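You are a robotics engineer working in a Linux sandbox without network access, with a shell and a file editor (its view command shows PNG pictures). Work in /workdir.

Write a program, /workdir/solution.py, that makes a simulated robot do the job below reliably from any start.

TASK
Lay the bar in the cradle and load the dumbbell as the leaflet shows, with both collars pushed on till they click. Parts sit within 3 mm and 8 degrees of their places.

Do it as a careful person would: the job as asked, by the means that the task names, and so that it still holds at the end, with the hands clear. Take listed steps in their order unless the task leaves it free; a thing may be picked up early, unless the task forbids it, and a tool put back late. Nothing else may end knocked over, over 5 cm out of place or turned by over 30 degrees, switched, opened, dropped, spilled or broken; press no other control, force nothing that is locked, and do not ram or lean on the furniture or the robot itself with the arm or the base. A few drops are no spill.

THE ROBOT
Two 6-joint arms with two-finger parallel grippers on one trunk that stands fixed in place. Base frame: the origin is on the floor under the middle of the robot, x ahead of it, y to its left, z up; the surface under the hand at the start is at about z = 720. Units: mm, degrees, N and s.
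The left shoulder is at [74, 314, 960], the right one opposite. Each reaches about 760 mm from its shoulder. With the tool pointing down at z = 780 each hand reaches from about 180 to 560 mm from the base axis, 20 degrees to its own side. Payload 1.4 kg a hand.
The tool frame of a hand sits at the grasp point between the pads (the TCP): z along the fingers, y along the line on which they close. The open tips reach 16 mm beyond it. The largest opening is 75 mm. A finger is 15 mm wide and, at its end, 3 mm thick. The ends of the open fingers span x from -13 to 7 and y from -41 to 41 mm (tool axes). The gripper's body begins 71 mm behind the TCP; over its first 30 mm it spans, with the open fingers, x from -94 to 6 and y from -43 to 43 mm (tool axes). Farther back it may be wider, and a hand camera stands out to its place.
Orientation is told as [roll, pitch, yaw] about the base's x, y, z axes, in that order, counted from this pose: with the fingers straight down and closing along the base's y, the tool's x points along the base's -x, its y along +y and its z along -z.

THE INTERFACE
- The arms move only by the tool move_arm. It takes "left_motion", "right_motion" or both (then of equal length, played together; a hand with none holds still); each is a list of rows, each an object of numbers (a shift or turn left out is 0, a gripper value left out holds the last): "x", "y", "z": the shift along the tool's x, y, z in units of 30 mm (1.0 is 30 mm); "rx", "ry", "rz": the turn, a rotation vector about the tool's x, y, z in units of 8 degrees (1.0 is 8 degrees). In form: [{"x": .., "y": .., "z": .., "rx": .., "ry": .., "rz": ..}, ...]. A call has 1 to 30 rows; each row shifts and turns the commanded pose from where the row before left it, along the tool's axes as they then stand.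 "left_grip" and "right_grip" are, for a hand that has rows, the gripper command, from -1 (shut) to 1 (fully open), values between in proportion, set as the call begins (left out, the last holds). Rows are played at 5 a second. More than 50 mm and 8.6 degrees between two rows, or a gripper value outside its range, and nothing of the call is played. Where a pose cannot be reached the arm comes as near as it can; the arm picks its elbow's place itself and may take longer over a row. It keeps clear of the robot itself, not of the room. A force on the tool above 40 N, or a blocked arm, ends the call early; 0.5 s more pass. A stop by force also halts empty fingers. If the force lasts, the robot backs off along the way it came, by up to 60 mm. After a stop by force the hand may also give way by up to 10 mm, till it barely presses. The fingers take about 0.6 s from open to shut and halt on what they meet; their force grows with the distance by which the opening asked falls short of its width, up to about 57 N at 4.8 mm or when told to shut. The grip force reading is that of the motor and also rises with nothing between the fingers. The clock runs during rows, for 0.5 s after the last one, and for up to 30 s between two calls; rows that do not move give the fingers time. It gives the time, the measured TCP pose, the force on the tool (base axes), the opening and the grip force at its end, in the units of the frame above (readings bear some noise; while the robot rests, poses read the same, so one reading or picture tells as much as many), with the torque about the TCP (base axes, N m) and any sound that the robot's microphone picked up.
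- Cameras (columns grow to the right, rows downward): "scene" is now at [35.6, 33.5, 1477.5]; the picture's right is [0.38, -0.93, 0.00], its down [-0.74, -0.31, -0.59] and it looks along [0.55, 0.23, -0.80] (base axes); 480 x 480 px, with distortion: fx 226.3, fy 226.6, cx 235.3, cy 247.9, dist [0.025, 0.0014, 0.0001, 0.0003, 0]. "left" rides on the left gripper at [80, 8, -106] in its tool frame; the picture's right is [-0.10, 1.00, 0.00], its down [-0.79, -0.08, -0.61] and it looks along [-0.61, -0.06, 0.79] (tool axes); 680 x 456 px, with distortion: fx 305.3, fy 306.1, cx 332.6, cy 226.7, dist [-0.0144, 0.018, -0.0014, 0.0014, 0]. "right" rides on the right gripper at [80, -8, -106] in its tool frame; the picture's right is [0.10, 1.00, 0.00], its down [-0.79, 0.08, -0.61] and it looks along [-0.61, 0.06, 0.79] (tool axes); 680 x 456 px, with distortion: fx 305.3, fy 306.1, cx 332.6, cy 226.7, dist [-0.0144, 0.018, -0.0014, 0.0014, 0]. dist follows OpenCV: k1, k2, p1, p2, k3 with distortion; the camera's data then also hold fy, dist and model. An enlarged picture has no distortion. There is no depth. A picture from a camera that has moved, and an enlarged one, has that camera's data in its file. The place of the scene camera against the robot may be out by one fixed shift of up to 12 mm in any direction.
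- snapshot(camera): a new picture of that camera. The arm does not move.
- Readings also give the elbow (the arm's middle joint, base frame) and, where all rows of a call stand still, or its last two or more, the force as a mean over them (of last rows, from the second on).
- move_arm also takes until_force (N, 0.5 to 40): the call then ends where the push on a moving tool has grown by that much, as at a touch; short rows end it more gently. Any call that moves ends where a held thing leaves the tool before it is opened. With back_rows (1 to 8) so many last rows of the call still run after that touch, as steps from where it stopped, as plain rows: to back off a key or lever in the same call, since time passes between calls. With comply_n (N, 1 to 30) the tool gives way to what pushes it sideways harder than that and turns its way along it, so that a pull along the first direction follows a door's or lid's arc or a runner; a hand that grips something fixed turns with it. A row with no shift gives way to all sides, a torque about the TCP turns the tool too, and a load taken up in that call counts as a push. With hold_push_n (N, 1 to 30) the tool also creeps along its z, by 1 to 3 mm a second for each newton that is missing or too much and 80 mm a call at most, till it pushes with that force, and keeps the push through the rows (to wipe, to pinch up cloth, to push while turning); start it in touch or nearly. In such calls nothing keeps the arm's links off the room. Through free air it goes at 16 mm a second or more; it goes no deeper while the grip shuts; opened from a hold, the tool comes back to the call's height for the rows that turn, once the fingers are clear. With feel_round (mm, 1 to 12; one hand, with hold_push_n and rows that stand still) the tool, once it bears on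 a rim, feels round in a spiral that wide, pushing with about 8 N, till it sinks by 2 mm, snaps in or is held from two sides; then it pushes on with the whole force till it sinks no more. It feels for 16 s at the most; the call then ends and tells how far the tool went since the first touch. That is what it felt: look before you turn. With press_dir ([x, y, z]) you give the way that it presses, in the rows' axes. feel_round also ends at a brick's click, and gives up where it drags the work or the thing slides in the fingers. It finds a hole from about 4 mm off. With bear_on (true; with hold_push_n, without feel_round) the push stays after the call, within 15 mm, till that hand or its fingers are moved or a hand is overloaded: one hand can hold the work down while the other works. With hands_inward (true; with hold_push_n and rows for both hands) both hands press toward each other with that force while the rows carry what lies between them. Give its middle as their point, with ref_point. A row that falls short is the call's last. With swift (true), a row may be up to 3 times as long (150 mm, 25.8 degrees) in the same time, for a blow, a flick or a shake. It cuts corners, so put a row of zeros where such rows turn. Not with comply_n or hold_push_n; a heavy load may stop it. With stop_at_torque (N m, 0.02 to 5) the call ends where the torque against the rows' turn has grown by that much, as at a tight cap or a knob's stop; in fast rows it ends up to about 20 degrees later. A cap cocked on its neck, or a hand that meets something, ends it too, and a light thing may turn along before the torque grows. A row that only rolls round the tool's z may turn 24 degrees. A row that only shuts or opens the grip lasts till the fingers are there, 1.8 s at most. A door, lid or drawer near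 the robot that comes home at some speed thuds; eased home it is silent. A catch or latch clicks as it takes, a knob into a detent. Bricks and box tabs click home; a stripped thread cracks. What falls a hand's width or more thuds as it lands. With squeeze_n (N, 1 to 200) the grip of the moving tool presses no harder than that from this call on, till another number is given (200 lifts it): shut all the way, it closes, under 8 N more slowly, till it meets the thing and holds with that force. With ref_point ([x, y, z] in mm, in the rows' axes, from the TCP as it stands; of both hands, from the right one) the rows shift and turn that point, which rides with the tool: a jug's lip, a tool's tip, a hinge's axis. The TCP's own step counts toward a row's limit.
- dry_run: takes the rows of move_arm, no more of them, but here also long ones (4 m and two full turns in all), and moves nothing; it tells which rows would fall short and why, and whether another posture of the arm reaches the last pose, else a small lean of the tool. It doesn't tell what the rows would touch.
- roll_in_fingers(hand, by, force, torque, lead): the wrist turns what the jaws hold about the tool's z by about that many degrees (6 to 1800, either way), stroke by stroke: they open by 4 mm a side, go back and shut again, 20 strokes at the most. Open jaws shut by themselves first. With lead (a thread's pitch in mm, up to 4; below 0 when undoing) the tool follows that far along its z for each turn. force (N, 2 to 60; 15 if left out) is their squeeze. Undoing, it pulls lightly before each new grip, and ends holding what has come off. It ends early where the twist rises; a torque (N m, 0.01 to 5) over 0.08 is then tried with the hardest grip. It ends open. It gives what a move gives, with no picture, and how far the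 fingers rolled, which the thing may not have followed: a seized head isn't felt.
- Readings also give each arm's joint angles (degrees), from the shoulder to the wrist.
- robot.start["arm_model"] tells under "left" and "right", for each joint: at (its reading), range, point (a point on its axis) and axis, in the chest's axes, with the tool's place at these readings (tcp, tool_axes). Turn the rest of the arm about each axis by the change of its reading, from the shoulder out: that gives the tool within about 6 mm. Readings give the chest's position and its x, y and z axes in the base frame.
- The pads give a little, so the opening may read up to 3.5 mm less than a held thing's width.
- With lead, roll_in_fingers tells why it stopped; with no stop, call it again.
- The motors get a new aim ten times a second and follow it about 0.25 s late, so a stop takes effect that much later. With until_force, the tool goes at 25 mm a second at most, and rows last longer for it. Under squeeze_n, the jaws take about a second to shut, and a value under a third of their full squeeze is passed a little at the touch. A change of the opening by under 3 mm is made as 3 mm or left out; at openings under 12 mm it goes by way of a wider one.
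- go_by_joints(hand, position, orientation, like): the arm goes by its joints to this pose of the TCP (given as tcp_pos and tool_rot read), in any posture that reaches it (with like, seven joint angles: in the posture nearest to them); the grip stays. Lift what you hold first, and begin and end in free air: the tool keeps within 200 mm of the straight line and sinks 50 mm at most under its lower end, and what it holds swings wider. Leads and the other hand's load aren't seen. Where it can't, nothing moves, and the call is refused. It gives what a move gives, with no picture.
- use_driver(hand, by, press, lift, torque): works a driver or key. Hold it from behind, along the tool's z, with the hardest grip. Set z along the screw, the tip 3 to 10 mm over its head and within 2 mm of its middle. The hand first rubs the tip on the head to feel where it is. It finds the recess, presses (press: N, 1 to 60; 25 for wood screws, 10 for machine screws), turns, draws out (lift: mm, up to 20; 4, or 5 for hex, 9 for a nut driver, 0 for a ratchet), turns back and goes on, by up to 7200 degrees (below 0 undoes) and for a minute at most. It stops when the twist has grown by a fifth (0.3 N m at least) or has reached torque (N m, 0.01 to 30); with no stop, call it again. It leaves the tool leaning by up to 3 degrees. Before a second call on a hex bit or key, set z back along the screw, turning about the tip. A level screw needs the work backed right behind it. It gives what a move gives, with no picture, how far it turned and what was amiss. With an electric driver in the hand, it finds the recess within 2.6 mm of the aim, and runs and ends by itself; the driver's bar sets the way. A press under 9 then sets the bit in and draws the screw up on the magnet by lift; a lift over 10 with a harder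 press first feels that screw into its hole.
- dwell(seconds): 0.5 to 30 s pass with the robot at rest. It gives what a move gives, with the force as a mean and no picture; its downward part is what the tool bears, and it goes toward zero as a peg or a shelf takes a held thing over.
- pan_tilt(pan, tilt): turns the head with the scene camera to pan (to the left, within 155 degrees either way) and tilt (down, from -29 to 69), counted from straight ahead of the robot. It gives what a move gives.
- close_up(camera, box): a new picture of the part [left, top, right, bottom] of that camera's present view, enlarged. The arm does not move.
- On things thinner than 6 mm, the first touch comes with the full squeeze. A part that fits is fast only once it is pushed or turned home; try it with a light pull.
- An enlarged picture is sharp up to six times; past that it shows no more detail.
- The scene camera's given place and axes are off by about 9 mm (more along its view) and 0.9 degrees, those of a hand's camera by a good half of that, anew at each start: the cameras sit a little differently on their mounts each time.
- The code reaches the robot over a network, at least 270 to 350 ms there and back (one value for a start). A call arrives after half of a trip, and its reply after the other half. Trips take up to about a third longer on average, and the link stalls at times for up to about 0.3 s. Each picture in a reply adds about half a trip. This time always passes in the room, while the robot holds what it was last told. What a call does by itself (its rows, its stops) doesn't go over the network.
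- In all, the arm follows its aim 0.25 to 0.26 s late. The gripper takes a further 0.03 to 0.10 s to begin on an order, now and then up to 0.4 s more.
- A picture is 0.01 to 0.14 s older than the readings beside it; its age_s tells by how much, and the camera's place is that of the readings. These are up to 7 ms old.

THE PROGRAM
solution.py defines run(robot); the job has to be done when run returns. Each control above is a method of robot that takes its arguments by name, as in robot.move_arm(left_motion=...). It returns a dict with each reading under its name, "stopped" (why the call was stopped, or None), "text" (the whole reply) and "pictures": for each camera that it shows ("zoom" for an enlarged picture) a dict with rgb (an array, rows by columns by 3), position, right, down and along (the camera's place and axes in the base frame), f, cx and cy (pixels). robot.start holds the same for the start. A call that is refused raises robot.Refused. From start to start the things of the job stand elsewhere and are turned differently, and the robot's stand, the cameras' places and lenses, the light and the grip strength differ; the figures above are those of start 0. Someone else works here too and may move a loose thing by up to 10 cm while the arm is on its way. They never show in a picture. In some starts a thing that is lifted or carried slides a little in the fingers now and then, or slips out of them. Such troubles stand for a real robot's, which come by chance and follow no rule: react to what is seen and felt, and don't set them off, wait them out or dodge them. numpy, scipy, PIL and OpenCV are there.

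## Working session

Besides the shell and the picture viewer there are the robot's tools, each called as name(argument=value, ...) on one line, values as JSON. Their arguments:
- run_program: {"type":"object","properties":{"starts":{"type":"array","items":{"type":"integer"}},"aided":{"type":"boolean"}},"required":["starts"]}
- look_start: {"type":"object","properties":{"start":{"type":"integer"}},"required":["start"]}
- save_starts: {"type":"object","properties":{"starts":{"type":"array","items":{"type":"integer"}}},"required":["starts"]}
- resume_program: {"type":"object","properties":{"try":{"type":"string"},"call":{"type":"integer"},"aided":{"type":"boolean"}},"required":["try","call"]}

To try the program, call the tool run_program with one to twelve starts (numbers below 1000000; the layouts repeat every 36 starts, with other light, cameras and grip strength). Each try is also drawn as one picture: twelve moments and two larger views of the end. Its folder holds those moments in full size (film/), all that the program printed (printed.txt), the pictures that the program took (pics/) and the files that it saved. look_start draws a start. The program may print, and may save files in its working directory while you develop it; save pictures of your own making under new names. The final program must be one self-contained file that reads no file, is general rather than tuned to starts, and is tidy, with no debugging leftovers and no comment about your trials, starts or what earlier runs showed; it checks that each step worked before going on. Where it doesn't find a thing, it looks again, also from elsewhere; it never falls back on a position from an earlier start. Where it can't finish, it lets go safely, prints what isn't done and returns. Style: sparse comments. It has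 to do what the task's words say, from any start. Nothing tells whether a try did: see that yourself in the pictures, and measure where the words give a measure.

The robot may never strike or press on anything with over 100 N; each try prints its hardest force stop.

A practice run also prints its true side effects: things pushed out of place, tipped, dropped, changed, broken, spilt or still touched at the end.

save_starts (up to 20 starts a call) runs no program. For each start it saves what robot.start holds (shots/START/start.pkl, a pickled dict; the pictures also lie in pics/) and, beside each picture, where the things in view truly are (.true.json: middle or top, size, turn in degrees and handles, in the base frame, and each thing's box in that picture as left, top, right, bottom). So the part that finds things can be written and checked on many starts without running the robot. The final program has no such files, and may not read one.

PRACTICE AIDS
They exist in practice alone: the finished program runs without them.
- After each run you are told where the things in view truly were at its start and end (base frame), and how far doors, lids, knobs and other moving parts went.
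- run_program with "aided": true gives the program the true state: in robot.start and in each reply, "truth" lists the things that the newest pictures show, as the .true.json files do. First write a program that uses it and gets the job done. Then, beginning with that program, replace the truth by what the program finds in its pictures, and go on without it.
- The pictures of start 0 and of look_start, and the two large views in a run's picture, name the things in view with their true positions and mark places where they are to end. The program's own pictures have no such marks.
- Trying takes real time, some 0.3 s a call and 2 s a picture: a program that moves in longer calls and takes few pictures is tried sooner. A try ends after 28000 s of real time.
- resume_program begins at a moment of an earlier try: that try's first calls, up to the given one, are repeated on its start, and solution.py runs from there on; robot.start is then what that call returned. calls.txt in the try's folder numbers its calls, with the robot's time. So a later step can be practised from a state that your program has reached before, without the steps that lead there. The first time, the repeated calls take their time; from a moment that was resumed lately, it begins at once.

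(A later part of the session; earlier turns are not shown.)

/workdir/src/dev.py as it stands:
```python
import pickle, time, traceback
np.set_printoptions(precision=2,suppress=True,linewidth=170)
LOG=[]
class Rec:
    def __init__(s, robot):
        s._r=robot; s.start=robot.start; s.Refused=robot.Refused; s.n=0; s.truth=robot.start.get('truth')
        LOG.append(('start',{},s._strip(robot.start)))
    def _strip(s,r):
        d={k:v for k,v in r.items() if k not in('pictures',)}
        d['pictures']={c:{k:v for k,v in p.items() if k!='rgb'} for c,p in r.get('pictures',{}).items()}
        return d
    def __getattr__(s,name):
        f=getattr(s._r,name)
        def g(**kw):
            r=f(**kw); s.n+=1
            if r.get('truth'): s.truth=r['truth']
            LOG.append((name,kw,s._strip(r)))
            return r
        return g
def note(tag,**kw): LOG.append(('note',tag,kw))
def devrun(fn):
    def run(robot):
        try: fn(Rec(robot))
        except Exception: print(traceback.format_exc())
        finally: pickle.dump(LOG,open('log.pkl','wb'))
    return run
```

```bash
cd /workdir && ls && cat build.sh && wc src/* && cat src/a_base.py src/b_shapes.py
```

```text
build.sh
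exp.py
fing.py
geo.py
ld.py
mont.py
ortho0.py
pics
runs
shots
solution.py
src
start0
t1.py
t2.py
t3.py
t4.py
t5.py
t6.py
tab.py
tmp
#!/bin/bash
cd /workdir; cat src/[a-h]_*.py src/dev.py ${1:-exp.py} > solution.py; python3 -c "import solution"
  149   616  4835 src/a_base.py
  127   746  5581 src/b_shapes.py
  212  1199  9014 src/c_view.py
  200  1095  9578 src/d_arm.py
   26    72   985 src/dev.py
  234  1375 11832 src/e_world.py
   23    67  1242 src/exp_arm.py
  971  5170 43067 total
import functools
import types

import cv2
import numpy as np
from scipy.spatial import ConvexHull
from scipy.spatial.transform import Rotation

EX, EY, EZ = np.eye(3)
DOWN = np.diag([-1.0, 1.0, -1.0])
TABLE = 720.0


# ---------------------------------------------------------------- poses

def unit(v):
    v = np.asarray(v, float)
    return v / np.maximum(np.linalg.norm(v, axis=-1, keepdims=True), 1e-12)


def norm(v):
    return float(np.linalg.norm(v))


def rot(vec):
    return cv2.Rodrigues(np.asarray(vec, float).reshape(3, 1))[0]


def rotvec(R):
    return Rotation.from_matrix(R).as_rotvec()


def about(axis, degrees):
    return rot(unit(axis) * np.radians(degrees))


def pose(p=(0, 0, 0), R=None):
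    T = np.eye(4)
    T[:3, 3] = p
    if R is not None:
        T[:3, :3] = R
    return T


def inv(T):
    return pose(-T[:3, :3].T @ T[:3, 3], T[:3, :3].T)


def apply(T, points):
    return np.asarray(points, float) @ T[:3, :3].T + T[:3, 3]


def shifted(T, by):
    return pose(T[:3, 3] + by, T[:3, :3])


def gap(A, B):
    """Distance (mm) and angle (degrees) between two poses."""
    c = (np.trace(A[:3, :3].T @ B[:3, :3]) - 1) / 2
    return norm(A[:3, 3] - B[:3, 3]), float(np.degrees(np.arccos(np.clip(c, -1, 1))))


def blend(A, B, s):
    turn = rotvec(A[:3, :3].T @ B[:3, :3])
    return pose(A[:3, 3] + s * (B[:3, 3] - A[:3, 3]), A[:3, :3] @ rot(s * turn))


def hand_rot(yaw, lean):
    """Fingers down, leant forward by lean, then turned about the vertical."""
    return about(EZ, yaw) @ about(EY, -lean) @ DOWN


# ---------------------------------------------------------------- kinematics

class Chain:
    """Six-joint model of one arm; angles in radians."""

    def __init__(self, start, side):
        m = start["arm_model"][side]
        use = [0, 1, 3, 4, 5, 6]
        chest = np.array(start["chest position"], float)
        self.at = np.radians(m["at"])[use]
        self.range = np.radians(m["range"])[use]
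        self.point = np.array(m["point"], float)[use] + chest
        self.axis = unit(np.array(m["axis"], float)[use])
        R = Rotation.from_matrix(np.array(m["tool_axes"]).T).as_matrix()
        self.tool = pose(m["tcp"] + chest, R)
        p, a = self.point, self.axis
        wrist = p[5] + a[5] * ((p[4] - p[5]) @ a[5])
        self.wrist = apply(inv(self.tool), wrist)
        out = np.cross(a[1], EZ)
        self.heading = np.arctan2(out[1], out[0])
        flat = [complex((x - p[0]) @ out, x[2]) for x in (p[1], p[2], p[3], wrist)]
        self.shoulder = flat[0]
        self.links = np.diff(flat)
        self.sign5 = np.sign(a[4] @ np.cross(R[:, 2], a[1]))
        self.sign6 = np.sign(a[5] @ R[:, 2])
        self.wrist_at = self._wrist_angles(R, a[1])

    @staticmethod
    def _wrist_angles(R, across):
        n = np.cross(across, R[:, 2])
        return np.array([np.arcsin(np.clip(R[:, 2] @ across, -1, 1)), np.arctan2(-n @ R[:, 1], n @ R[:, 0])])

    def frames(self, q):
        T = np.eye(4)
        points, axes = [], []
        for p, a, d in zip(self.point, self.axis, q - self.at):
            points.append(apply(T, p))
            axes.append(T[:3, :3] @ a)
            R = rot(a * d)
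            T = T @ pose(p - R @ p, R)
        return T @ self.tool, np.array(points), np.array(axes)

    def fk(self, q):
        return self.frames(q)[0]

    def jacobian(self, q, at=None):
        T, points, axes = self.frames(q)
        at = T[:3, 3] if at is None else at
        return np.vstack([np.cross(axes, at - points).T, axes.T])

    def ik(self, T):
        """Joint angles for a tool pose, or None where the arm is too short."""
        R = T[:3, :3]
        w = apply(T, self.wrist)
        dx, dy = w[:2] - self.point[0][:2]
        heading = np.arctan2(dy, dx)
        out = np.array([np.cos(heading), np.sin(heading), 0])
        last = complex(R[:, 2] @ out, R[2, 2])
        l1, l2, l3 = abs(self.links)
        reach = complex(np.hypot(dx, dy), w[2]) - l3 * last / abs(last) - self.shoulder
        c = (abs(reach) ** 2 - l1 * l1 - l2 * l2) / (2 * l1 * l2)
        if abs(c) > 1:
            return None
        bend = np.exp(-1j * np.arccos(c))
        upper = reach / (l1 + l2 * bend)
        turn = -np.angle(np.array([upper, upper * bend, last]) / self.links)
        d5, d6 = self._wrist_angles(R, np.array([-out[1], out[0], 0])) - self.wrist_at
        q = self.at + [(heading - self.heading) * self.axis[0][2], turn[0], turn[1] - turn[0],
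                       turn[2] - turn[1], d5 * self.sign5, d6 * self.sign6]
        mid = self.range.mean(1)
        return (q - mid + np.pi) % (2 * np.pi) - np.pi + mid

    def margin(self, q):
        """Degrees to the nearest joint end."""
        if q is None:
            return -90.0
        return float(np.degrees(min((q - self.range[:, 0]).min(), (self.range[:, 1] - q).min())))


# ---------------------------------------------------------------- shapes

def box(xs, ys, zs):
    return np.array([[x, y, z] for x in xs for y in ys for z in zs], float)


def lathe(profile, n=48):
    """Points of a solid turned about y, from (radius, y) pairs."""
    a = np.arange(n) * 2 * np.pi / n
    return np.vstack([np.c_[r * np.cos(a), np.full(n, y), r * np.sin(a)] for r, y in profile])


class Shape:
    """A union of convex solids, with sample points along their edges."""

    def __init__(self, solids, step=2.5):
        self.planes, rows = [], []
        for k, points in enumerate(solids):
            hull = ConvexHull(points)
            normals = hull.equations[:, :3]
            self.planes.append(np.unique(hull.equations.round(4), axis=0))
            for i, m in zip(*np.nonzero(hull.neighbors > np.arange(len(normals))[:, None])):
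                j = hull.neighbors[i, m]
                if normals[i] @ normals[j] < 0.9999:
                    a, b = points[np.delete(hull.simplices[i], m)]
                    n = max(1, round(norm(b - a) / step))
                    rest = [*unit(b - a), *normals[i], *normals[j], k]
                    rows += [[*(a + (b - a) * (t + 0.5) / n), *rest] for t in range(n)]
        self.points, self.tangent, self.face1, self.face2, solid = np.hsplit(np.array(rows), [3, 6, 9, 12])
        self.solid = solid[:, 0]
        self.radius = np.linalg.norm(self.points, axis=1).max()

    def hides(self, eye, points, grow, far=1.0, own=None):
        """Which sight lines meet the shape before far times the distance of their point."""
        hidden = np.zeros(len(points), bool)
        if not len(points) or np.linalg.norm(np.cross(unit(points - eye), eye), axis=1).min() > self.radius + grow:
            return hidden
        for k, planes in enumerate(self.planes):
            rate = (points - eye) @ planes[:, :3].T + 1e-9
            t = (grow - planes[:, :3] @ eye - planes[:, 3]) / rate
            hit = np.where(rate < 0, t, 0).max(1) < np.where(rate > 0, t, far).min(1)
            hidden |= hit if own is None else hit & (own != k)
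        return hidden

    def outline(self, eye):
        """Silhouette points seen from eye, with their outward normals."""
        sight = eye - self.points
        i = np.nonzero(((sight * self.face1).sum(1) > 0) != ((sight * self.face2).sum(1) > 0))[0]
        i = i[~self.hides(eye, self.points[i], 0.4, 3.0, self.solid[i])]
        normals = unit(np.cross(self.tangent[i], sight[i]))
        return self.points[i], normals * np.sign((normals * (self.face1[i] + self.face2[i])).sum(1))[:, None]

    def distance(self, points):
        return np.min([(points @ p[:, :3].T + p[:, 3]).max(1) for p in self.planes], axis=0)


SHOULDER, BAR_END, SLEEVE, GRIP = 66.0, 119.0, 12.5, 14.0
SEAT_HEIGHT = 66.0
TIP = 16.0


def forked_stand(base, inner, outer, top):
    """A plate with two notched posts."""
    solids = [base]
    for s in (-1, 1):
        ys = (s * inner, s * outer)
        solids.append(box((-24, 24), ys, (1, top - 23)))
        horn = ((25.7, 1), (25.7, top), (19.2, top), (15, top - 4.7), (15, 1))
        solids += [np.array([[t * x, y, z] for y in ys for x, z in horn]) for t in (-1, 1)]
    return solids


def bar_solids():
    solids = [lathe([(GRIP, -59), (GRIP, 59)], 32)]
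    for s in (-1, 1):
        solids.append(lathe([(20.8, s * 58), (20.8, s * SHOULDER)], 32))
        solids.append(lathe([(SLEEVE, s * 65), (SLEEVE, s * (BAR_END - 2)), (SLEEVE - 2, s * BAR_END)], 32))
    return solids


def disc(radius, half, chamfer):
    r, h = radius - chamfer, half - chamfer
    return [lathe([(r, -half), (radius, -h), (radius, h), (r, half)], 2 * int(radius))]


# Sections of a finger: z, front x, back x, inner y, outer y.
FINGER = [(TIP, 6.7, -5.6, 0.0, 2.8), (-11.3, 7, -29.1, 0.9, 7.5), (-45, 7, -56.6, 2.7, 21.7), (-64, 7, -94, 4, 30)]


def finger_solids(opening, sections):
    return [np.array([[x, s * (opening / 2 + y), z] for z, front, back, inner, outer in sections[k:k + 2]
                      for x in (front, back) for y in (inner, outer)])
            for s in (-1, 1) for k in range(len(sections) - 1)]


@functools.lru_cache(maxsize=200)
def finger_shape(opening):
    return Shape(finger_solids(opening, FINGER[:3]), 1.5)


@functools.lru_cache(maxsize=200)
def hand_shape(opening, camera_y):
    wide = max(52, opening / 2 + 31)
    return Shape(finger_solids(opening, FINGER) + [
        box((-100, 8), (-wide, wide), (-95, -62)),
        box((-100, -14), (-30, 30), (-200, -95)),
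        box((70, 98), (camera_y - 14, camera_y + 14), (-128, -98))], 7)


class Kind:
    def __init__(self, colour, solids, radius=0.0, half=0.0, weight=0.0, slot_height=0.0, step=2.5):
        self.colour, self.shape = colour, Shape(solids, step)
        self.radius, self.half, self.weight, self.slot_height = radius, half, weight, slot_height


CRADLE = Kind("dark", forked_stand(box((-44.8, 44.8), (-60, 60), (0, 5.7)), 43.1, 56.9, 73.8)
              + [box((-66.2, 66.2), (-11.2, 11.2), (0, 3))])
BAR = Kind("steel", bar_solids(), 21, BAR_END, 9.0)
BLUE = Kind("blue", disc(48, 7, 2), 48, 7, 4.9, 58, 1.5)
YELLOW = Kind("yellow", disc(37, 5.5, 2), 37, 5.5, 2.5, 47, 1.5)
COLLAR = Kind("red", disc(22, 11, 1.6), 22, 11, 0.5, 32, 1.5)
BAR_REST = Kind("wood", forked_stand(box((-26, 26), (-55, 55), (0, 5)), 43, 55, 34))
PLATE_REST = Kind("wood", [box((-50, 50), (-88, 88), (0, 8))], step=5)
LEAFLET = Kind("paper", [np.array([[x, y, z] for y in (-210, 210) for x, z in ((0, 0), (193, 0), (96, 265))], float)],
               step=8)
```

```bash
cd /workdir && cat src/c_view.py src/d_arm.py
```

```text
# ---------------------------------------------------------------- pictures

def ramp(x, low, high):
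    return np.clip((x - low) / (high - low), 0, 1)


def chroma(rgb):
    """Blue against red, green against both, and brightness, all as logarithms."""
    r, g, b = np.moveaxis(np.log(np.asarray(rgb, np.float32) + 6), -1, 0)
    return np.stack([b - r, g - (r + b) / 2, g], -1)


def likeness(colour, c):
    """How well colours, given relative to the table's, suit a material."""
    u, v, w = c[..., 0], c[..., 1], c[..., 2]
    if colour == "blue":
        return ramp(u, 0.5, 0.8)
    if colour == "yellow":
        return ramp(v - 0.1 * u, 0.09, 0.2) * ramp(w, -1.6, -1.1) * ramp(-u, 0, 0.15)
    if colour == "red":
        return ramp(-v - 0.3 * u, 0.17, 0.35) * ramp(-v, 0.05, 0.15)
    if colour == "wood":
        return ramp(-u - 2 * v, 0.08, 0.18) * ramp(v, -0.2, -0.1) * ramp(w, -1.0, -0.7) * ramp(u, -0.8, -0.6)
    grey = ramp(u, 0.1, 0.22) * ramp(-u, -0.8, -0.6)
    if colour == "dark":
        return grey * ramp(-w, -0.2, 0.1)
    if colour == "finger":
        return np.maximum(ramp(-w, 0.1, 0.8), 0.7 * grey)
    return grey * ramp(w, -0.6, -0.25)


def sample(image, uv):
    uv = np.asarray(uv, np.float32)
    return cv2.remap(image, uv[..., 0], uv[..., 1], cv2.INTER_LINEAR, borderMode=cv2.BORDER_REPLICATE)


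class View:
    """A picture without distortion, and the camera's pose as the robot tells it."""

    def __init__(self, camera, picture):
        self.camera = camera
        rgb, self.f = np.ascontiguousarray(picture["rgb"]), picture["f"]
        self.centre = np.array([picture["cx"], picture["cy"]]) - 0.5
        self.size = np.array(rgb.shape[1::-1])
        if picture.get("dist") is not None:
            ideal = np.array([[self.f, 0, self.centre[0]], [0, self.f, self.centre[1]], [0, 0, 1]])
            K = ideal.copy()
            K[1, 1] = picture.get("fy", self.f)
            maps = cv2.initUndistortRectifyMap(K, np.array(picture["dist"], float), None, ideal,
                                               rgb.shape[1::-1], cv2.CV_32FC1)
            rgb = cv2.remap(rgb, *maps, cv2.INTER_CUBIC, borderMode=cv2.BORDER_REPLICATE)
        self.rgb = cv2.GaussianBlur(rgb.astype(np.float32), (0, 0), 0.7)
        axes = np.array([picture[k] for k in ("right", "down", "along")], float).T
        self.told = pose(picture["position"], Rotation.from_matrix(axes).as_matrix())
        self.chroma = chroma(self.rgb)
        self.table = None
        self._maps = {}

    def project(self, X):
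        return X[..., :2] / np.maximum(X[..., 2:], 1) * self.f + self.centre

    def shows(self, X, border=5):
        uv = self.project(X)
        return (X[..., 2] > 25) & (uv > border).all(-1) & (uv < self.size - 1 - border).all(-1)

    def map(self, colour, blur=0):
        if (colour, blur) not in self._maps:
            self._maps[colour, blur] = (cv2.blur(self.map(colour), (2 * blur + 1,) * 2) if blur else
                                        likeness(colour, self.chroma - self.table).astype(np.float32))
        return self._maps[colour, blur]

    def contrast(self, colour, uv, normals, width):
        """For each candidate outline: how much more the inside has the colour than the outside."""
        image = self.map(colour, int(width * 0.7))
        return (sample(image, uv - width * normals) - sample(image, uv + width * normals)).mean(-1)

    def edges(self, colour, uv, normals, reach):
        """Distance along each normal to the likeliest edge, and how clear that edge is."""
        t = np.arange(-2 * int(reach + 3.5), 2 * int(reach + 3.5) + 1) / 2
        line = uv[:, None] + normals[:, None] * t[:, None]
        along = normals[:, None, ::-1] * [1, -1]
        rgb = sum(sample(self.rgb, line + k * along) for k in (-1, 0, 1)) / 3
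        like = likeness(colour, chroma(rgb) - self.table)
        slope = np.linalg.norm(rgb[:, 7:-5] - rgb[:, 5:-7], axis=-1)
        t = t[6:-6]
        suits = (like[:, 1:-11] + 0.1) * (1.1 - like[:, 11:-1]) + (0.3 if colour in ("steel", "finger") else 0)
        peak = np.zeros(slope.shape, bool)
        peak[:, 1:-1] = (slope[:, 1:-1] >= slope[:, :-2]) & (slope[:, 1:-1] > slope[:, 2:])
        merit = np.minimum(slope, 25) * suits * peak * np.exp(-0.5 * (t / reach) ** 2)
        i, j = np.arange(len(uv)), merit.argmax(1).clip(1, len(t) - 2)
        a, b, c = slope[i, j - 1], slope[i, j], slope[i, j + 1]
        offset = t[j] + 0.25 * np.clip((a - c) / np.minimum(a - 2 * b + c, -1e-6), -1, 1)
        return offset, ramp(merit[i, j], 1.5, 8)


# ---------------------------------------------------------------- estimation

def twist(d):
    return pose(d[:3], rot(d[3:]))


def adjoint(T):
    R = T[:3, :3]
    return np.block([[R, np.cross(T[:3, 3], R.T).T], [np.zeros((3, 3)), R]])


def spread(mm, degrees):
    """Covariance of a twist."""
    return np.diag(np.r_[np.broadcast_to(mm, 3), np.radians(np.broadcast_to(degrees, 3))] ** 2)


class Filter:
    """One Kalman filter over all poses and calibration terms, in blocks of six."""

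    def __init__(self):
        self.blocks = []
        self.cov = np.zeros((0, 0))

    def add(self, value, cov):
        block = types.SimpleNamespace(value=value, at=slice(len(self.cov), len(self.cov) + 6))
        self.blocks.append(block)
        self.cov = np.pad(self.cov, (0, 6))
        self.loosen(block, cov)
        return block

    def loosen(self, block, cov):
        self.cov[block.at, block.at] += cov

    def rows(self, *parts):
        H = np.zeros((6, len(self.cov)))
        for block, matrix in parts:
            H[:, block.at] += matrix
        return H

    def reset(self, block, value, H, cov):
        """Give a block a new value, whose error is H times the state's plus noise."""
        F = np.eye(len(self.cov))
        F[block.at] = H
        self.cov = F @ self.cov @ F.T
        block.value = value
        self.loosen(block, cov)

    def update(self, H, prior, moved, posterior):
        """Take in that H times the state, of covariance prior, was found to have moved."""
        gain = self.cov @ H.T @ np.linalg.inv(prior)
        self.cov -= gain @ (prior - posterior) @ gain.T
        self.cov = (self.cov + self.cov.T) / 2
        step = gain @ moved
        for block in self.blocks:
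            d = step[block.at]
            block.value = block.value @ twist(d) if block.value.ndim == 2 else block.value + d


def pixel_rates(view, M, points):
    """Image positions of a body's points and their change with a twist of the body."""
    X = apply(M, points)
    R = M[:3, :3]
    rates = (R[None, :2] - (X[:, :2] / X[:, 2:])[..., None] * R[2]) * (view.f / X[:, 2])[:, None, None]
    return view.project(X), np.concatenate([rates, np.cross(points[:, None], rates)], -1)


def fit_outline(view, colour, M, prior, outline):
    """Fit a body's pose in the camera's frame to the picture.

    Gives the twist from M, its covariance and the share of the outline that lies on edges,
    or None if too little of the body is in view.
    """
    def seen(d):
        now = M @ twist(d)
        points, normals = outline(now)
        if len(points) < 15:
            return None
        return (*pixel_rates(view, now, points), unit((normals @ now[:3, :3].T)[:, :2]))

    rng = np.random.default_rng(0)
    stiffness = np.linalg.inv(prior)
    d, cov = np.zeros(6), prior * 1.5
    for _ in range(9):
        now = seen(d)
        if now is None:
            return None
        uv, rates, normals = (a[::len(a) // 150 + 1] for a in now)
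        J = np.einsum("ni,nij->nj", normals, rates)
        width = np.sqrt(((J @ cov) * J).sum(1).mean())
        if width < 2:
            break
        tries = rng.normal(size=(700, 6)) @ np.linalg.cholesky(cov).T
        merit = view.contrast(colour, uv + (rates @ tries.T).transpose(2, 0, 1), normals, np.clip(width / 2, 2.5, 10))
        merit -= 0.004 * (((d + tries) @ stiffness) * (d + tries)).sum(1)
        best = tries[np.argsort(-merit)[:20]]
        d, cov = d + best[:6].mean(0), np.cov(best.T) + 0.08 * cov
    for reach in (7, 5, 4, 3, 2.5, 2.5):
        now = seen(d)
        if now is None:
            return None
        uv, rates, normals = now
        offset, clear = view.edges(colour, uv, normals, reach)
        # The last unknown is a common shift of all edges, as blur and glare make it.
        J = np.c_[np.einsum("ni,nij->nj", normals, rates), np.ones(len(uv))]
        base = np.pad(stiffness, (0, 1))
        base[6, 6] = 0.15 ** -2
        step = np.zeros(7)
        for scale in (reach / 2, reach / 3, reach / 5):
            miss = offset - J @ step
            weight = clear / (1 + (miss / scale) ** 2) ** 2 * min(1, 30 / len(uv)) / 0.3 ** 2
            info = base + J.T @ (J * weight[:, None])
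            step = np.linalg.solve(info, J.T @ (weight * offset) - base @ np.r_[d, 0])
        d = d + step[:6]
    support = np.mean((abs(offset - J @ step) < 1.2) & (clear > 0.15))
    return d, np.linalg.inv(info)[:6, :6], support


# ---------------------------------------------------------------- arms

STIFFNESS = np.array([80.0, 80, 80, 20, 20, 20]) * 1000
FRICTION = np.radians([0.33, 1.15, 0.9, 0.7, 0.6, 0.45])
OPEN = 75.0


class Trouble(Exception):
    """A step did not work."""


class Arm:
    """One arm: its readings, its calibration and a controller for its soft, sticky joints."""

    def __init__(self, robot, side, filt):
        self.robot, self.side, self.filter = robot, side, filt
        self.sign = 1 if side == "left" else -1
        self.chain = Chain(robot.start, side)
        self.command = self.chain.tool
        self.camera_told = inv(self.chain.tool) @ View(side, robot.start["pictures"][side]).told
        self.held, self.bears, self.push = None, 0.0, np.zeros(3)
        self.way = np.zeros(6)
        self.lead = {1: FRICTION.copy(), -1: -FRICTION}
        self.lost_command = False
        self.heard = ""
        self.read(robot.start)
        centre = adjoint(pose([350, 100 * self.sign, 850]))
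        self.base = filt.add(np.eye(4), centre @ spread(14, 0.4) @ centre.T)
        self.offsets = filt.add(np.zeros(6), np.diag(np.radians([0.8, 1.2, 1.2, 2.5, 2.5, 2.5]) ** 2))
        self.flex = filt.add(np.zeros(6), np.diag(np.radians([0.05, 0.1, 0.1, 0.5, 0.6, 0.6]) ** 2))
        self.drift = filt.add(np.eye(4), spread(0.8, 0.2))
        self.mount = filt.add(np.eye(4), spread([3, 3, 6], 0.3))
        self.seen_at = self.chain.tool
        middle = pose([380, 150 * self.sign, 830], DOWN)
        H = (adjoint(inv(middle)) @ self.rates(self.chain.ik(middle)))[:3]
        prior = H @ filt.cov @ H.T
        filt.update(H, prior, np.zeros(3), np.linalg.inv(np.linalg.inv(prior) + np.eye(3) / 8 ** 2))

    def read(self, reply):
        turn = Rotation.from_euler("xyz", reply[self.side + "_tool_rot"], degrees=True).as_matrix()
        q = self.chain.ik(pose(reply[self.side + "_tcp_pos"], turn @ DOWN))
        self.q = np.radians(reply[self.side + "_joint angles"])[[0, 1, 3, 4, 5, 6]] if q is None else q
        self.opening = round(max(reply[self.side + "_opening"], 0.0), 1)

    def torques(self, q):
        """Joint torques (N mm) from the arm's own weight, and from its load and its push."""
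        tool, points, axes = self.chain.frames(q)
        own = np.zeros(6)
        for at, weight, joints in ((points[1:3].mean(0), 14, 2), (points[2:4].mean(0), 10, 3),
                                   (points[3:5].mean(0), 4.5, 4), (apply(tool, [-44, 0, -108]), 11, 6)):
            own[:joints] -= weight * np.cross(axes, at - points)[:joints, 2]
        at = apply(tool, self.held.block.value[:3, 3]) if self.held else tool[:3, 3]
        return own, np.cross(axes, at - points) @ (-self.bears * EZ - self.push)

    def true_joints(self, q):
        return q + self.offsets.value + self.flex.value * sum(self.torques(q)) / 1000

    def pose_at(self, q):
        return self.base.value @ self.chain.fk(self.true_joints(q)) @ self.drift.value

    @property
    def T(self):
        return self.pose_at(self.q)

    @property
    def camera(self):
        return self.T @ self.camera_told @ self.mount.value

    def rates(self, q=None):
        """The hand's twist in the base frame for a change of the filter's state."""
        q = self.q if q is None else q
        _, points, axes = self.chain.frames(self.true_joints(q))
        screws = adjoint(self.base.value) @ np.c_[np.cross(points, axes), axes].T
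        return self.filter.rows((self.base, adjoint(self.base.value)), (self.offsets, screws),
                                (self.flex, screws * sum(self.torques(q)) / 1000),
                                (self.drift, adjoint(self.pose_at(q))))

    def sync(self, view):
        """Take the joints from a picture's data, and let the local error age with the way gone."""
        told = view.told @ inv(self.camera_told)
        q = self.chain.ik(told)
        self.q = self.q if q is None else q
        mm, degrees = gap(told, self.seen_at)
        keep = np.exp(-(4 + mm + 3 * degrees) / 300)
        self.filter.reset(self.drift, blend(np.eye(4), self.drift.value, keep),
                          self.filter.rows((self.drift, keep * np.eye(6))), (1 - keep ** 2) * spread(0.8, 0.2))
        self.seen_at = told

    def solver(self):
        """A quick inverse of pose_at, good enough for planning."""
        before, after, shift = inv(self.base.value), inv(self.drift.value), self.true_joints(self.q) - self.q

        def solve(T):
            q = self.chain.ik(before @ T @ after)
            return None if q is None else q - shift
        return solve

    def joints_for(self, T):
        true = self.chain.ik(inv(self.base.value) @ T @ inv(self.drift.value))
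        if true is None:
            raise Trouble(f"the {self.side} arm cannot reach {T[:3, 3].round()}")
        q = true
        for _ in range(2):
            q = q + true - self.true_joints(q)
        return q

    def play(self, commands, opening=None, **options):
        """Send commanded poses, one a row. Gives the reason of an early stop, if any."""
        poses = [self.command]
        for T in commands:
            mm, degrees = gap(poses[-1], T)
            n = int(max(mm / 48, degrees / 8.2)) + 1
            poses += [blend(poses[-1], T, (k + 1) / n) for k in range(n)]
        if opening is not None:
            options[self.side + "_grip"] = float(np.clip(2 * opening / OPEN - 1, -1, 1))
        for first in range(0, len(poses) - 1, 30):
            part = poses[first:first + 31]
            steps = [inv(A) @ B for A, B in zip(part, part[1:])]
            rows = [dict(zip(("x", "y", "z", "rx", "ry", "rz"),
                             np.r_[D[:3, 3] / 30, np.degrees(rotvec(D[:3, :3])) / 8].tolist())) for D in steps]
            reply = self.robot.move_arm(**{self.side + "_motion": rows}, **options)
            self.read(reply)
            self.heard += reply["text"].lower()
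            self.command = part[-1]
            if reply["stopped"]:
                self.command, self.lost_command = self.chain.fk(self.q), True
                self.way[:] = 0
                return reply["stopped"]
        return None

    def aim(self, q):
        """The joint command that brings the arm to q against its load and its friction."""
        lead = np.where(self.way > 0, self.lead[1], self.lead[-1])
        middle = (self.lead[1] + self.lead[-1]) / 2
        aim = q - self.torques(q)[1] / STIFFNESS + middle + abs(self.way) * (lead - middle)
        low = self.chain.range[:, 0] + np.radians([0.5, 0.5, 17, 0.5, 0.5, 0.5])
        return np.clip(aim, low, self.chain.range[:, 1] - np.radians(0.5))

    def follow(self, path, opening=None, learn=True, rest=2):
        """Move through joint angles, one set a row."""
        start, at, commands = self.q, self.q.copy(), []
        slack = np.radians([0.03, 0.03, 0.04, 0.06, 0.08, 0.15])
        run = np.zeros(6)
        for q in path:
            moves = abs(q - at) > slack
            way = np.where(moves, np.sign(q - at), self.way)
            run = np.where(way == self.way, run, 0) + moves * abs(q - at)
            self.way, at = way, np.where(moves, q, at)
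            aim = self.aim(at)
            commands.append(self.chain.fk(aim))
        stopped = self.play(commands + commands[-1:] * rest, opening)
        if stopped:
            raise Trouble(f"the {self.side} arm stopped: {stopped}")
        if learn:
            lead = aim - self.q + self.torques(self.q)[1] / STIFFNESS
            for s, known in self.lead.items():
                slid = (self.way == s) & ((run > 0) | (s * (self.q - start) > slack))
                known[slid] = np.clip(lead, s * FRICTION - 0.05, s * FRICTION + 0.05)[slid]

    def line(self, T, step=20.0, start=None):
        """Joint angles along the straight way to a pose."""
        start = self.T if start is None else start
        mm, degrees = gap(start, T)
        n = int(max(mm / step, degrees / min(6, step / 2))) + 1
        return [self.joints_for(blend(start, T, (k + 1) / n)) for k in range(n)]

    def slide(self, T, step=20.0, **options):
        self.follow(self.line(T, step), **options)

    def settle(self, T, within=0.6, tries=5):
        """Correct the pose until the held thing, or else the fingertips, are there."""
        point = pose(self.held.block.value[:3, 3] if self.held else [0, 0, TIP / 2])
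        for _ in range(tries):
            mm, degrees = gap(self.T @ point, T @ point)
            if mm < within and degrees < within:
                return True
            self.slide(T, 12)
        return gap(self.T @ point, T @ point)[0] < 2 * within

    def grip(self, opening, rows=4, **options):
        self.play([self.command] * rows, opening, **options)

    def regain_command(self):
        """After a stop the commanded pose is unknown; set it anew, in free air."""
        if self.lost_command:
            T = self.chain.fk(self.q)
            turn = Rotation.from_matrix(T[:3, :3] @ DOWN).as_euler("xyz", degrees=True)
            try:
                reply = self.robot.go_by_joints(hand=self.side, position=T[:3, 3].tolist(), orientation=turn.tolist(),
                                                like=np.insert(np.degrees(self.q), 2, 0).tolist())
            except self.robot.Refused:
                return
            self.read(reply)
            self.command, self.lost_command = T, False
            self.lead = {1: FRICTION.copy(), -1: -FRICTION}

    def shape(self, opening=None):
        return hand_shape(round(self.opening if opening is None else opening), 8 * self.sign)
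```

```bash
cd /workdir && cat src/e_world.py src/dev.py exp.py ld.py tab.py; ls runs 2>/dev/null | head -30
```

```text
# ---------------------------------------------------------------- the things on the table

class Thing:
    def __init__(self, filt, name, kind):
        self.filter, self.name, self.kind = filt, name, kind
        self.block = filt.add(np.eye(4), spread(1, 1))
        self.holder, self.known, self.in_slot, self.end = None, False, False, None

    @property
    def T(self):
        return self.holder.T @ self.block.value if self.holder else self.block.value

    @property
    def centre(self):
        return self.T[:3, 3]

    @property
    def axis(self):
        return self.T[:3, 1]

    def rates(self):
        H = self.filter.rows((self.block, adjoint(self.T)))
        return H + self.holder.rates() if self.holder else H

    def put(self, T, cov, on=None):
        """Believe the thing to be at T, within cov of the thing it is on or else of the room."""
        H = adjoint(inv(T)) @ on.rates() if on else self.filter.rows()
        self.filter.reset(self.block, T, H, cov)
        self.holder, self.known = None, True

    def pass_to(self, holder, cov):
        T = self.T
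        H = adjoint(inv(T)) @ (self.rates() - (holder.rates() if holder else 0))
        self.filter.reset(self.block, inv(holder.T) @ T if holder else T, H, cov)
        self.holder = holder

    def loosen(self, mm, degrees):
        self.filter.loosen(self.block, spread(mm, degrees))


def ways_to_lie(kind, fallen):
    """Height, rotation and covariance of the poses in which a thing may be found."""
    if kind is BAR:
        return [(24, about(EZ, a), spread([30, 30, 5], [3, 0.1, 8])) for a in range(0, 180, 4)]
    if kind is LEAFLET:
        return [(0, about(EZ, a), spread([30, 30, 2], [1, 1, 8])) for a in range(-42, 43, 3)]
    if not kind.radius:
        return [(0, about(EZ, a), spread([30, 30, 0.1], [0.05, 0.05, 10])) for a in range(-90, 90, 6)]
    if not fallen:
        return [(kind.slot_height, about(EZ, a), spread([30, 30, 0.5], [0.7, 0.1, 15])) for a in range(-90, 90, 10)]
    ways = [(kind.half + 2, about(EX, 90), spread([30, 3, 30], [6, 0.1, 6]))]
    for tilt in (0, 30, 60):
        height = kind.radius * np.cos(np.radians(tilt)) + kind.half * np.sin(np.radians(tilt)) + 5
        ways += [(height, about(EZ, a) @ about(EX, tilt), spread(12, [12, 0.1, 12]))
                 for a in range(0, 360 if tilt else 180, 10 + tilt // 3)]
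    return ways


class World:
    """What is known of the things and the cameras."""

    def __init__(self, robot):
        self.robot, self.filter = robot, Filter()
        self.arms = {side: Arm(robot, side, self.filter) for side in ("left", "right")}
        self.head = self.filter.add(np.eye(4), spread([8, 8, 13], 0.8))
        self.whole = {camera: View(camera, p) for camera, p in robot.start["pictures"].items()}
        self.table = {}
        self.cradle, self.bar = self.new("cradle", CRADLE), self.new("bar", BAR)
        self.parts = {kind: [self.new(name, kind) for _ in range(2)]
                      for name, kind in (("blue plate", BLUE), ("yellow plate", YELLOW), ("collar", COLLAR))}
        self.leaflets = [self.new("leaflet", LEAFLET) for _ in range(2)]
        self.rests = [self.new("plate rest", PLATE_REST) for _ in range(2)] + [self.new("bar rest", BAR_REST)]
        self.marks = [self.cradle, *sum(self.parts.values(), []), self.bar]

    def new(self, name, kind):
        return Thing(self.filter, name, kind)

    @property
    def things(self):
        return [t for t in self.marks + self.rests + self.leaflets if t.known]

    def eye(self, view):
        arm = self.arms.get(view.camera)
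        return arm.camera if arm else view.told @ self.head.value

    def eye_rates(self, view):
        arm = self.arms.get(view.camera)
        H = self.filter.rows((arm.mount if arm else self.head, adjoint(self.eye(view))))
        return H + arm.rates() if arm else H

    def take(self, camera, points=None):
        """A new picture, enlarged round the given points if there are any."""
        if points is None:
            view = self.whole[camera] = View(camera, self.robot.snapshot(camera=camera)["pictures"][camera])
        else:
            whole = self.whole[camera]
            uv = whole.project(apply(inv(self.eye(whole)), points)).clip(0, whole.size)
            size = whole.size * np.clip((np.ptp(uv, axis=0) / whole.size).max() + 0.05, 1 / 6, 1)
            corner = ((uv.min(0) + uv.max(0) - size) / 2).clip(0, whole.size - size)
            reply = self.robot.close_up(camera=camera, box=np.r_[corner, corner + size].round().astype(int).tolist())
            view = View(camera, reply["pictures"]["zoom"])
        return self.adopt(view)

    def adopt(self, view):
        """Bring the arm's state up to the picture and find the table's colour in it."""
        if view.camera in self.arms:
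            self.arms[view.camera].sync(view)
        grid = box(np.arange(260, 680, 9), np.arange(-260, 480, 9), [TABLE])
        eye = self.eye(view)
        grid = grid[view.shows(apply(inv(eye), grid))]
        grid = grid[~self.hidden(eye[:3, 3], grid, self.screens())]
        view.table = self.table.get(view.camera, np.array([-0.32, 0.07, 4.9]))
        if len(grid) > 40:
            colours = sample(view.chroma, view.project(apply(inv(eye), grid))[None])[0]
            for tolerance in (0.1 if view.camera in self.table else 0.22, 0.1):
                near = (abs(colours - view.table) < [tolerance, 0.07, 1.0]).all(1)
                if near.sum() > 30:
                    view.table = self.table[view.camera] = np.median(colours[near], axis=0)
        return view

    def screens(self, but=None):
        """What may hide a thing's outline: bodies before it, and those of its colour behind it."""
        found = [(arm.shape(), inv(arm.T), 0.5 if but and but.holder is arm else 2.5, 1.0)
                 for arm in self.arms.values()]
        return found + [(t.kind.shape, inv(t.T), 0.8, 3.0 if but and t.kind is but.kind else 1.0)
                        for t in self.things if t is not but]

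    @staticmethod
    def hidden(eye, points, screens):
        hidden = np.zeros(len(points), bool)
        for shape, into, grow, far in screens:
            hidden |= shape.hides(apply(into, eye), apply(into, points), grow, far)
        return hidden

    def outliner(self, view, thing):
        """Gives the visible outline of a thing for its pose in the camera's frame."""
        eye, screens = self.eye(view), self.screens(thing)
        floor = TABLE + (thing.kind.slot_height * 0.55 if thing.in_slot else -50)

        def outline(M):
            points, normals = thing.kind.shape.outline(inv(M)[:3, 3])
            X = apply(M, points)
            keep = view.shows(X) & (apply(eye, X)[:, 2] > floor)
            keep[keep] = ~self.hidden(eye[:3, 3], apply(eye, X[keep]), screens)
            return points[keep], normals[keep]
        return outline

    def measure(self, view, colour, T, rates, outline, least):
        """Fit one body to a picture and take the result in. Gives its support, or None if not in view."""
        H = adjoint(inv(T)) @ (rates - self.eye_rates(view))
        prior = H @ self.filter.cov @ H.T + spread(0.12, 0.08)
        found = fit_outline(view, colour, inv(self.eye(view)) @ T, prior, outline)
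        if found is None:
            return None
        moved, posterior, support = found
        if moved @ np.linalg.solve(prior, moved) > 60:
            return 0.0
        if support >= least:
            self.filter.update(H, prior, moved, posterior)
        return support

    def observe(self, view, thing, least=0.55):
        support = self.measure(view, thing.kind.colour, thing.T, thing.rates(), self.outliner(view, thing), least)
        return None if support is None else bool(support >= least)

    def observe_fingers(self, view):
        arm = self.arms[view.camera]

        def outline(M):
            points, normals = finger_shape(arm.opening).outline(inv(M)[:3, 3])
            keep = (points[:, 2] > -40) & view.shows(apply(M, points))
            return points[keep], normals[keep]
        return (self.measure(view, "finger", arm.T, arm.rates(), outline, 0.75) or 0) >= 0.75

    def look(self, camera, first=(), points=None):
        """Take a picture and fit all that it shows. Gives for each thing True, False or None (not in view)."""
        view = self.take(camera, points)
        order = [*first, *(t for t in self.marks if t not in first)]
        return {t: self.observe(view, t) if t.known else None for t in order}

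    def search(self, view, thing, area, fallen=False):
        """Seek a thing anywhere in an area (x and y limits) of the table."""
        kind, eye = thing.kind, self.eye(view)
        thing.known, thing.holder, thing.in_slot = False, None, bool(kind.slot_height) and not fallen
        into, outline = inv(eye), self.outliner(view, thing)
        rivals = [t for t in self.things if t.kind.colour == kind.colour or t.kind is LEAFLET]
        middle = kind.shape.points.mean(0)
        shifts = box(*[np.arange(-42, 42, 4)] * 2, [0])
        tries = []
        for cell in box(*(np.arange(low + 42, high + 42, 84) for low, high in area), [TABLE]):
            for height, R, cov in ways_to_lie(kind, fallen):
                T = pose(cell + height * EZ, R)
                X = apply(into, apply(T, middle) + shifts)
                scale = view.f / max(X[:, 2].mean(), 100)
                near = sample(view.map(kind.colour, int(8 * scale) * 2), view.project(X)[None])[0] > 0.2
                near &= view.shows(X)
                if not near.any():
                    continue
                points, normals = kind.shape.outline(apply(inv(T), eye[:3, 3]))
                skip = len(points) // 80 + 1
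                uv = view.project(apply(into, apply(T, points[::skip]) + shifts[near, None]))
                merit = view.contrast(kind.colour, uv, unit((normals[::skip] @ (into @ T)[:3, :3].T)[:, :2]), 4 * scale)
                for rival in rivals:
                    merit -= rival.kind.shape.distance(apply(inv(rival.T), apply(T, middle) + shifts[near])) < 6
                tries.append((merit.max(), shifted(T, shifts[near][merit.argmax()]), cov))
        best = (0.0, None, None)
        for _, T, cov in sorted(tries, key=lambda t: -t[0])[:10]:
            found = fit_outline(view, kind.colour, into @ T, cov * 0.03 + spread(2, 0.3), outline)
            if found:
                T = T @ twist(found[0])
                points, normals = outline(into @ T)
                share = len(points) / len(kind.shape.outline(apply(inv(T), eye[:3, 3]))[0])
                if share > 0.3:
                    merit = view.contrast(kind.colour, view.project(apply(into @ T, points))[None],
                                          unit((normals @ (into @ T)[:3, :3].T)[:, :2]), 2.5)[0]
                    best = max(best, (merit * found[2] * min(1, share + 0.4), T, cov), key=lambda b: b[0])
        thing.merit = best[0]
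        if best[0] < (0.08 if kind.colour in ("paper", "wood") else 0.25):
            return False
        _, T, cov = best
        if not fallen and kind is not BAR:
            height, ray = ways_to_lie(kind, False)[0][0], T[:3, 3] - eye[:3, 3]
            T = pose(T[:3, 3] + ray * (TABLE + height - T[2, 3]) / ray[2], rot(EZ * np.arctan2(T[1, 0], T[0, 0])))
        thing.put(T, cov)
        if thing in self.marks:
            # Tie the find to this camera, so that the next fit starts from close by.
            H = adjoint(inv(T)) @ (thing.rates() - self.eye_rates(view))
            prior = H @ self.filter.cov @ H.T
            turn = adjoint(pose(R=(into @ T)[:3, :3].T))
            seen = np.linalg.inv(turn @ spread([2.5, 2.5, 30], 6) @ turn.T)
            self.filter.update(H, prior, np.zeros(6), np.linalg.inv(np.linalg.inv(prior) + seen))
        return True
import pickle, time, traceback
np.set_printoptions(precision=2,suppress=True,linewidth=170)
LOG=[]
class Rec:
    def __init__(s, robot):
        s._r=robot; s.start=robot.start; s.Refused=robot.Refused; s.n=0; s.truth=robot.start.get('truth')
        LOG.append(('start',{},s._strip(robot.start)))
    def _strip(s,r):
        d={k:v for k,v in r.items() if k not in('pictures',)}
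        d['pictures']={c:{k:v for k,v in p.items() if k!='rgb'} for c,p in r.get('pictures',{}).items()}
        return d
    def __getattr__(s,name):
        f=getattr(s._r,name)
        def g(**kw):
            r=f(**kw); s.n+=1
            if r.get('truth'): s.truth=r['truth']
            LOG.append((name,kw,s._strip(r)))
            return r
        return g
def note(tag,**kw): LOG.append(('note',tag,kw))
def devrun(fn):
    def run(robot):
        try: fn(Rec(robot))
        except Exception: print(traceback.format_exc())
        finally: pickle.dump(LOG,open('log.pkl','wb'))
    return run
def main(robot):
    w=World(robot)
    for arm in w.arms.values():
        q1=arm.joints_for(pose([170,540*arm.sign,1000],hand_rot(50*arm.sign,0))); n=int(abs(q1-arm.q).max()/0.1)+1
        arm.follow([arm.q+(q1-arm.q)*(k+1)/n for k in range(n)])
    robot.pan_tilt(pan=10,tilt=56); w.take('scene')
    w.take('scene',box([260,800],[-340,620],[720]))
run=devrun(main)
import pickle,glob,cv2,numpy as np,os
np.set_printoptions(precision=2,suppress=True,linewidth=170)
def rundir(n=None):
    ds=sorted(glob.glob('/workdir/runs/*'))
    if n is None: return ds[-1]
    return [d for d in ds if int(os.path.basename(d).split('_')[0])==int(n)][0]
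class Pic(dict):
    def __missing__(s,k):
        if k=='rgb':
            s[k]=cv2.imread(s['file'])[...,::-1].copy(); return s[k]
        raise KeyError(k)
def load(n=None):
    d=rundir(n); log=pickle.load(open(d+'/log.pkl','rb'))
    files=sorted(glob.glob(d+'/pics/*.png'),key=lambda f:int(os.path.basename(f).split('_')[0]))
    pics=[]; last=log[0][2]
    for i,e in enumerate(log[1:]):
        if e[0]=='note': continue
        if 'clock' in e[2]: last=e[2]
        for c,p in e[2]['pictures'].items():
            pics.append(Pic(p,camera=e[1].get('camera'),kind=c,box=e[1].get('box'),reading=last,truth=e[2].get('truth'),index=i+1))
    for p,f in zip(pics[::-1],files[::-1]): p['file']=f
    return log,pics
import json,pickle
for s in range(36):
  d=json.load(open(f'shots/{s}/pics/000_scene.true.json'))
  st=pickle.load(open(f'shots/{s}/start.pkl','rb'))
  print(s, st['head pan, tilt'], st['left_tcp_pos'], st['right_tcp_pos'], st['chest position'])
  print('    ',' | '.join(f"{t['name'].replace('weight plate','').replace('dumbbell ','')[:10]} {[int(x) for x in t['centre']]} {t['yaw']:.0f}" for t in d['things'] if 'rope' not in t['name']))
002_start1
004_start0
005_start0
006_start10
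007_start10
008_start10
009_start12
009_start2
009_start24
009_start28
009_start33
009_start8
```

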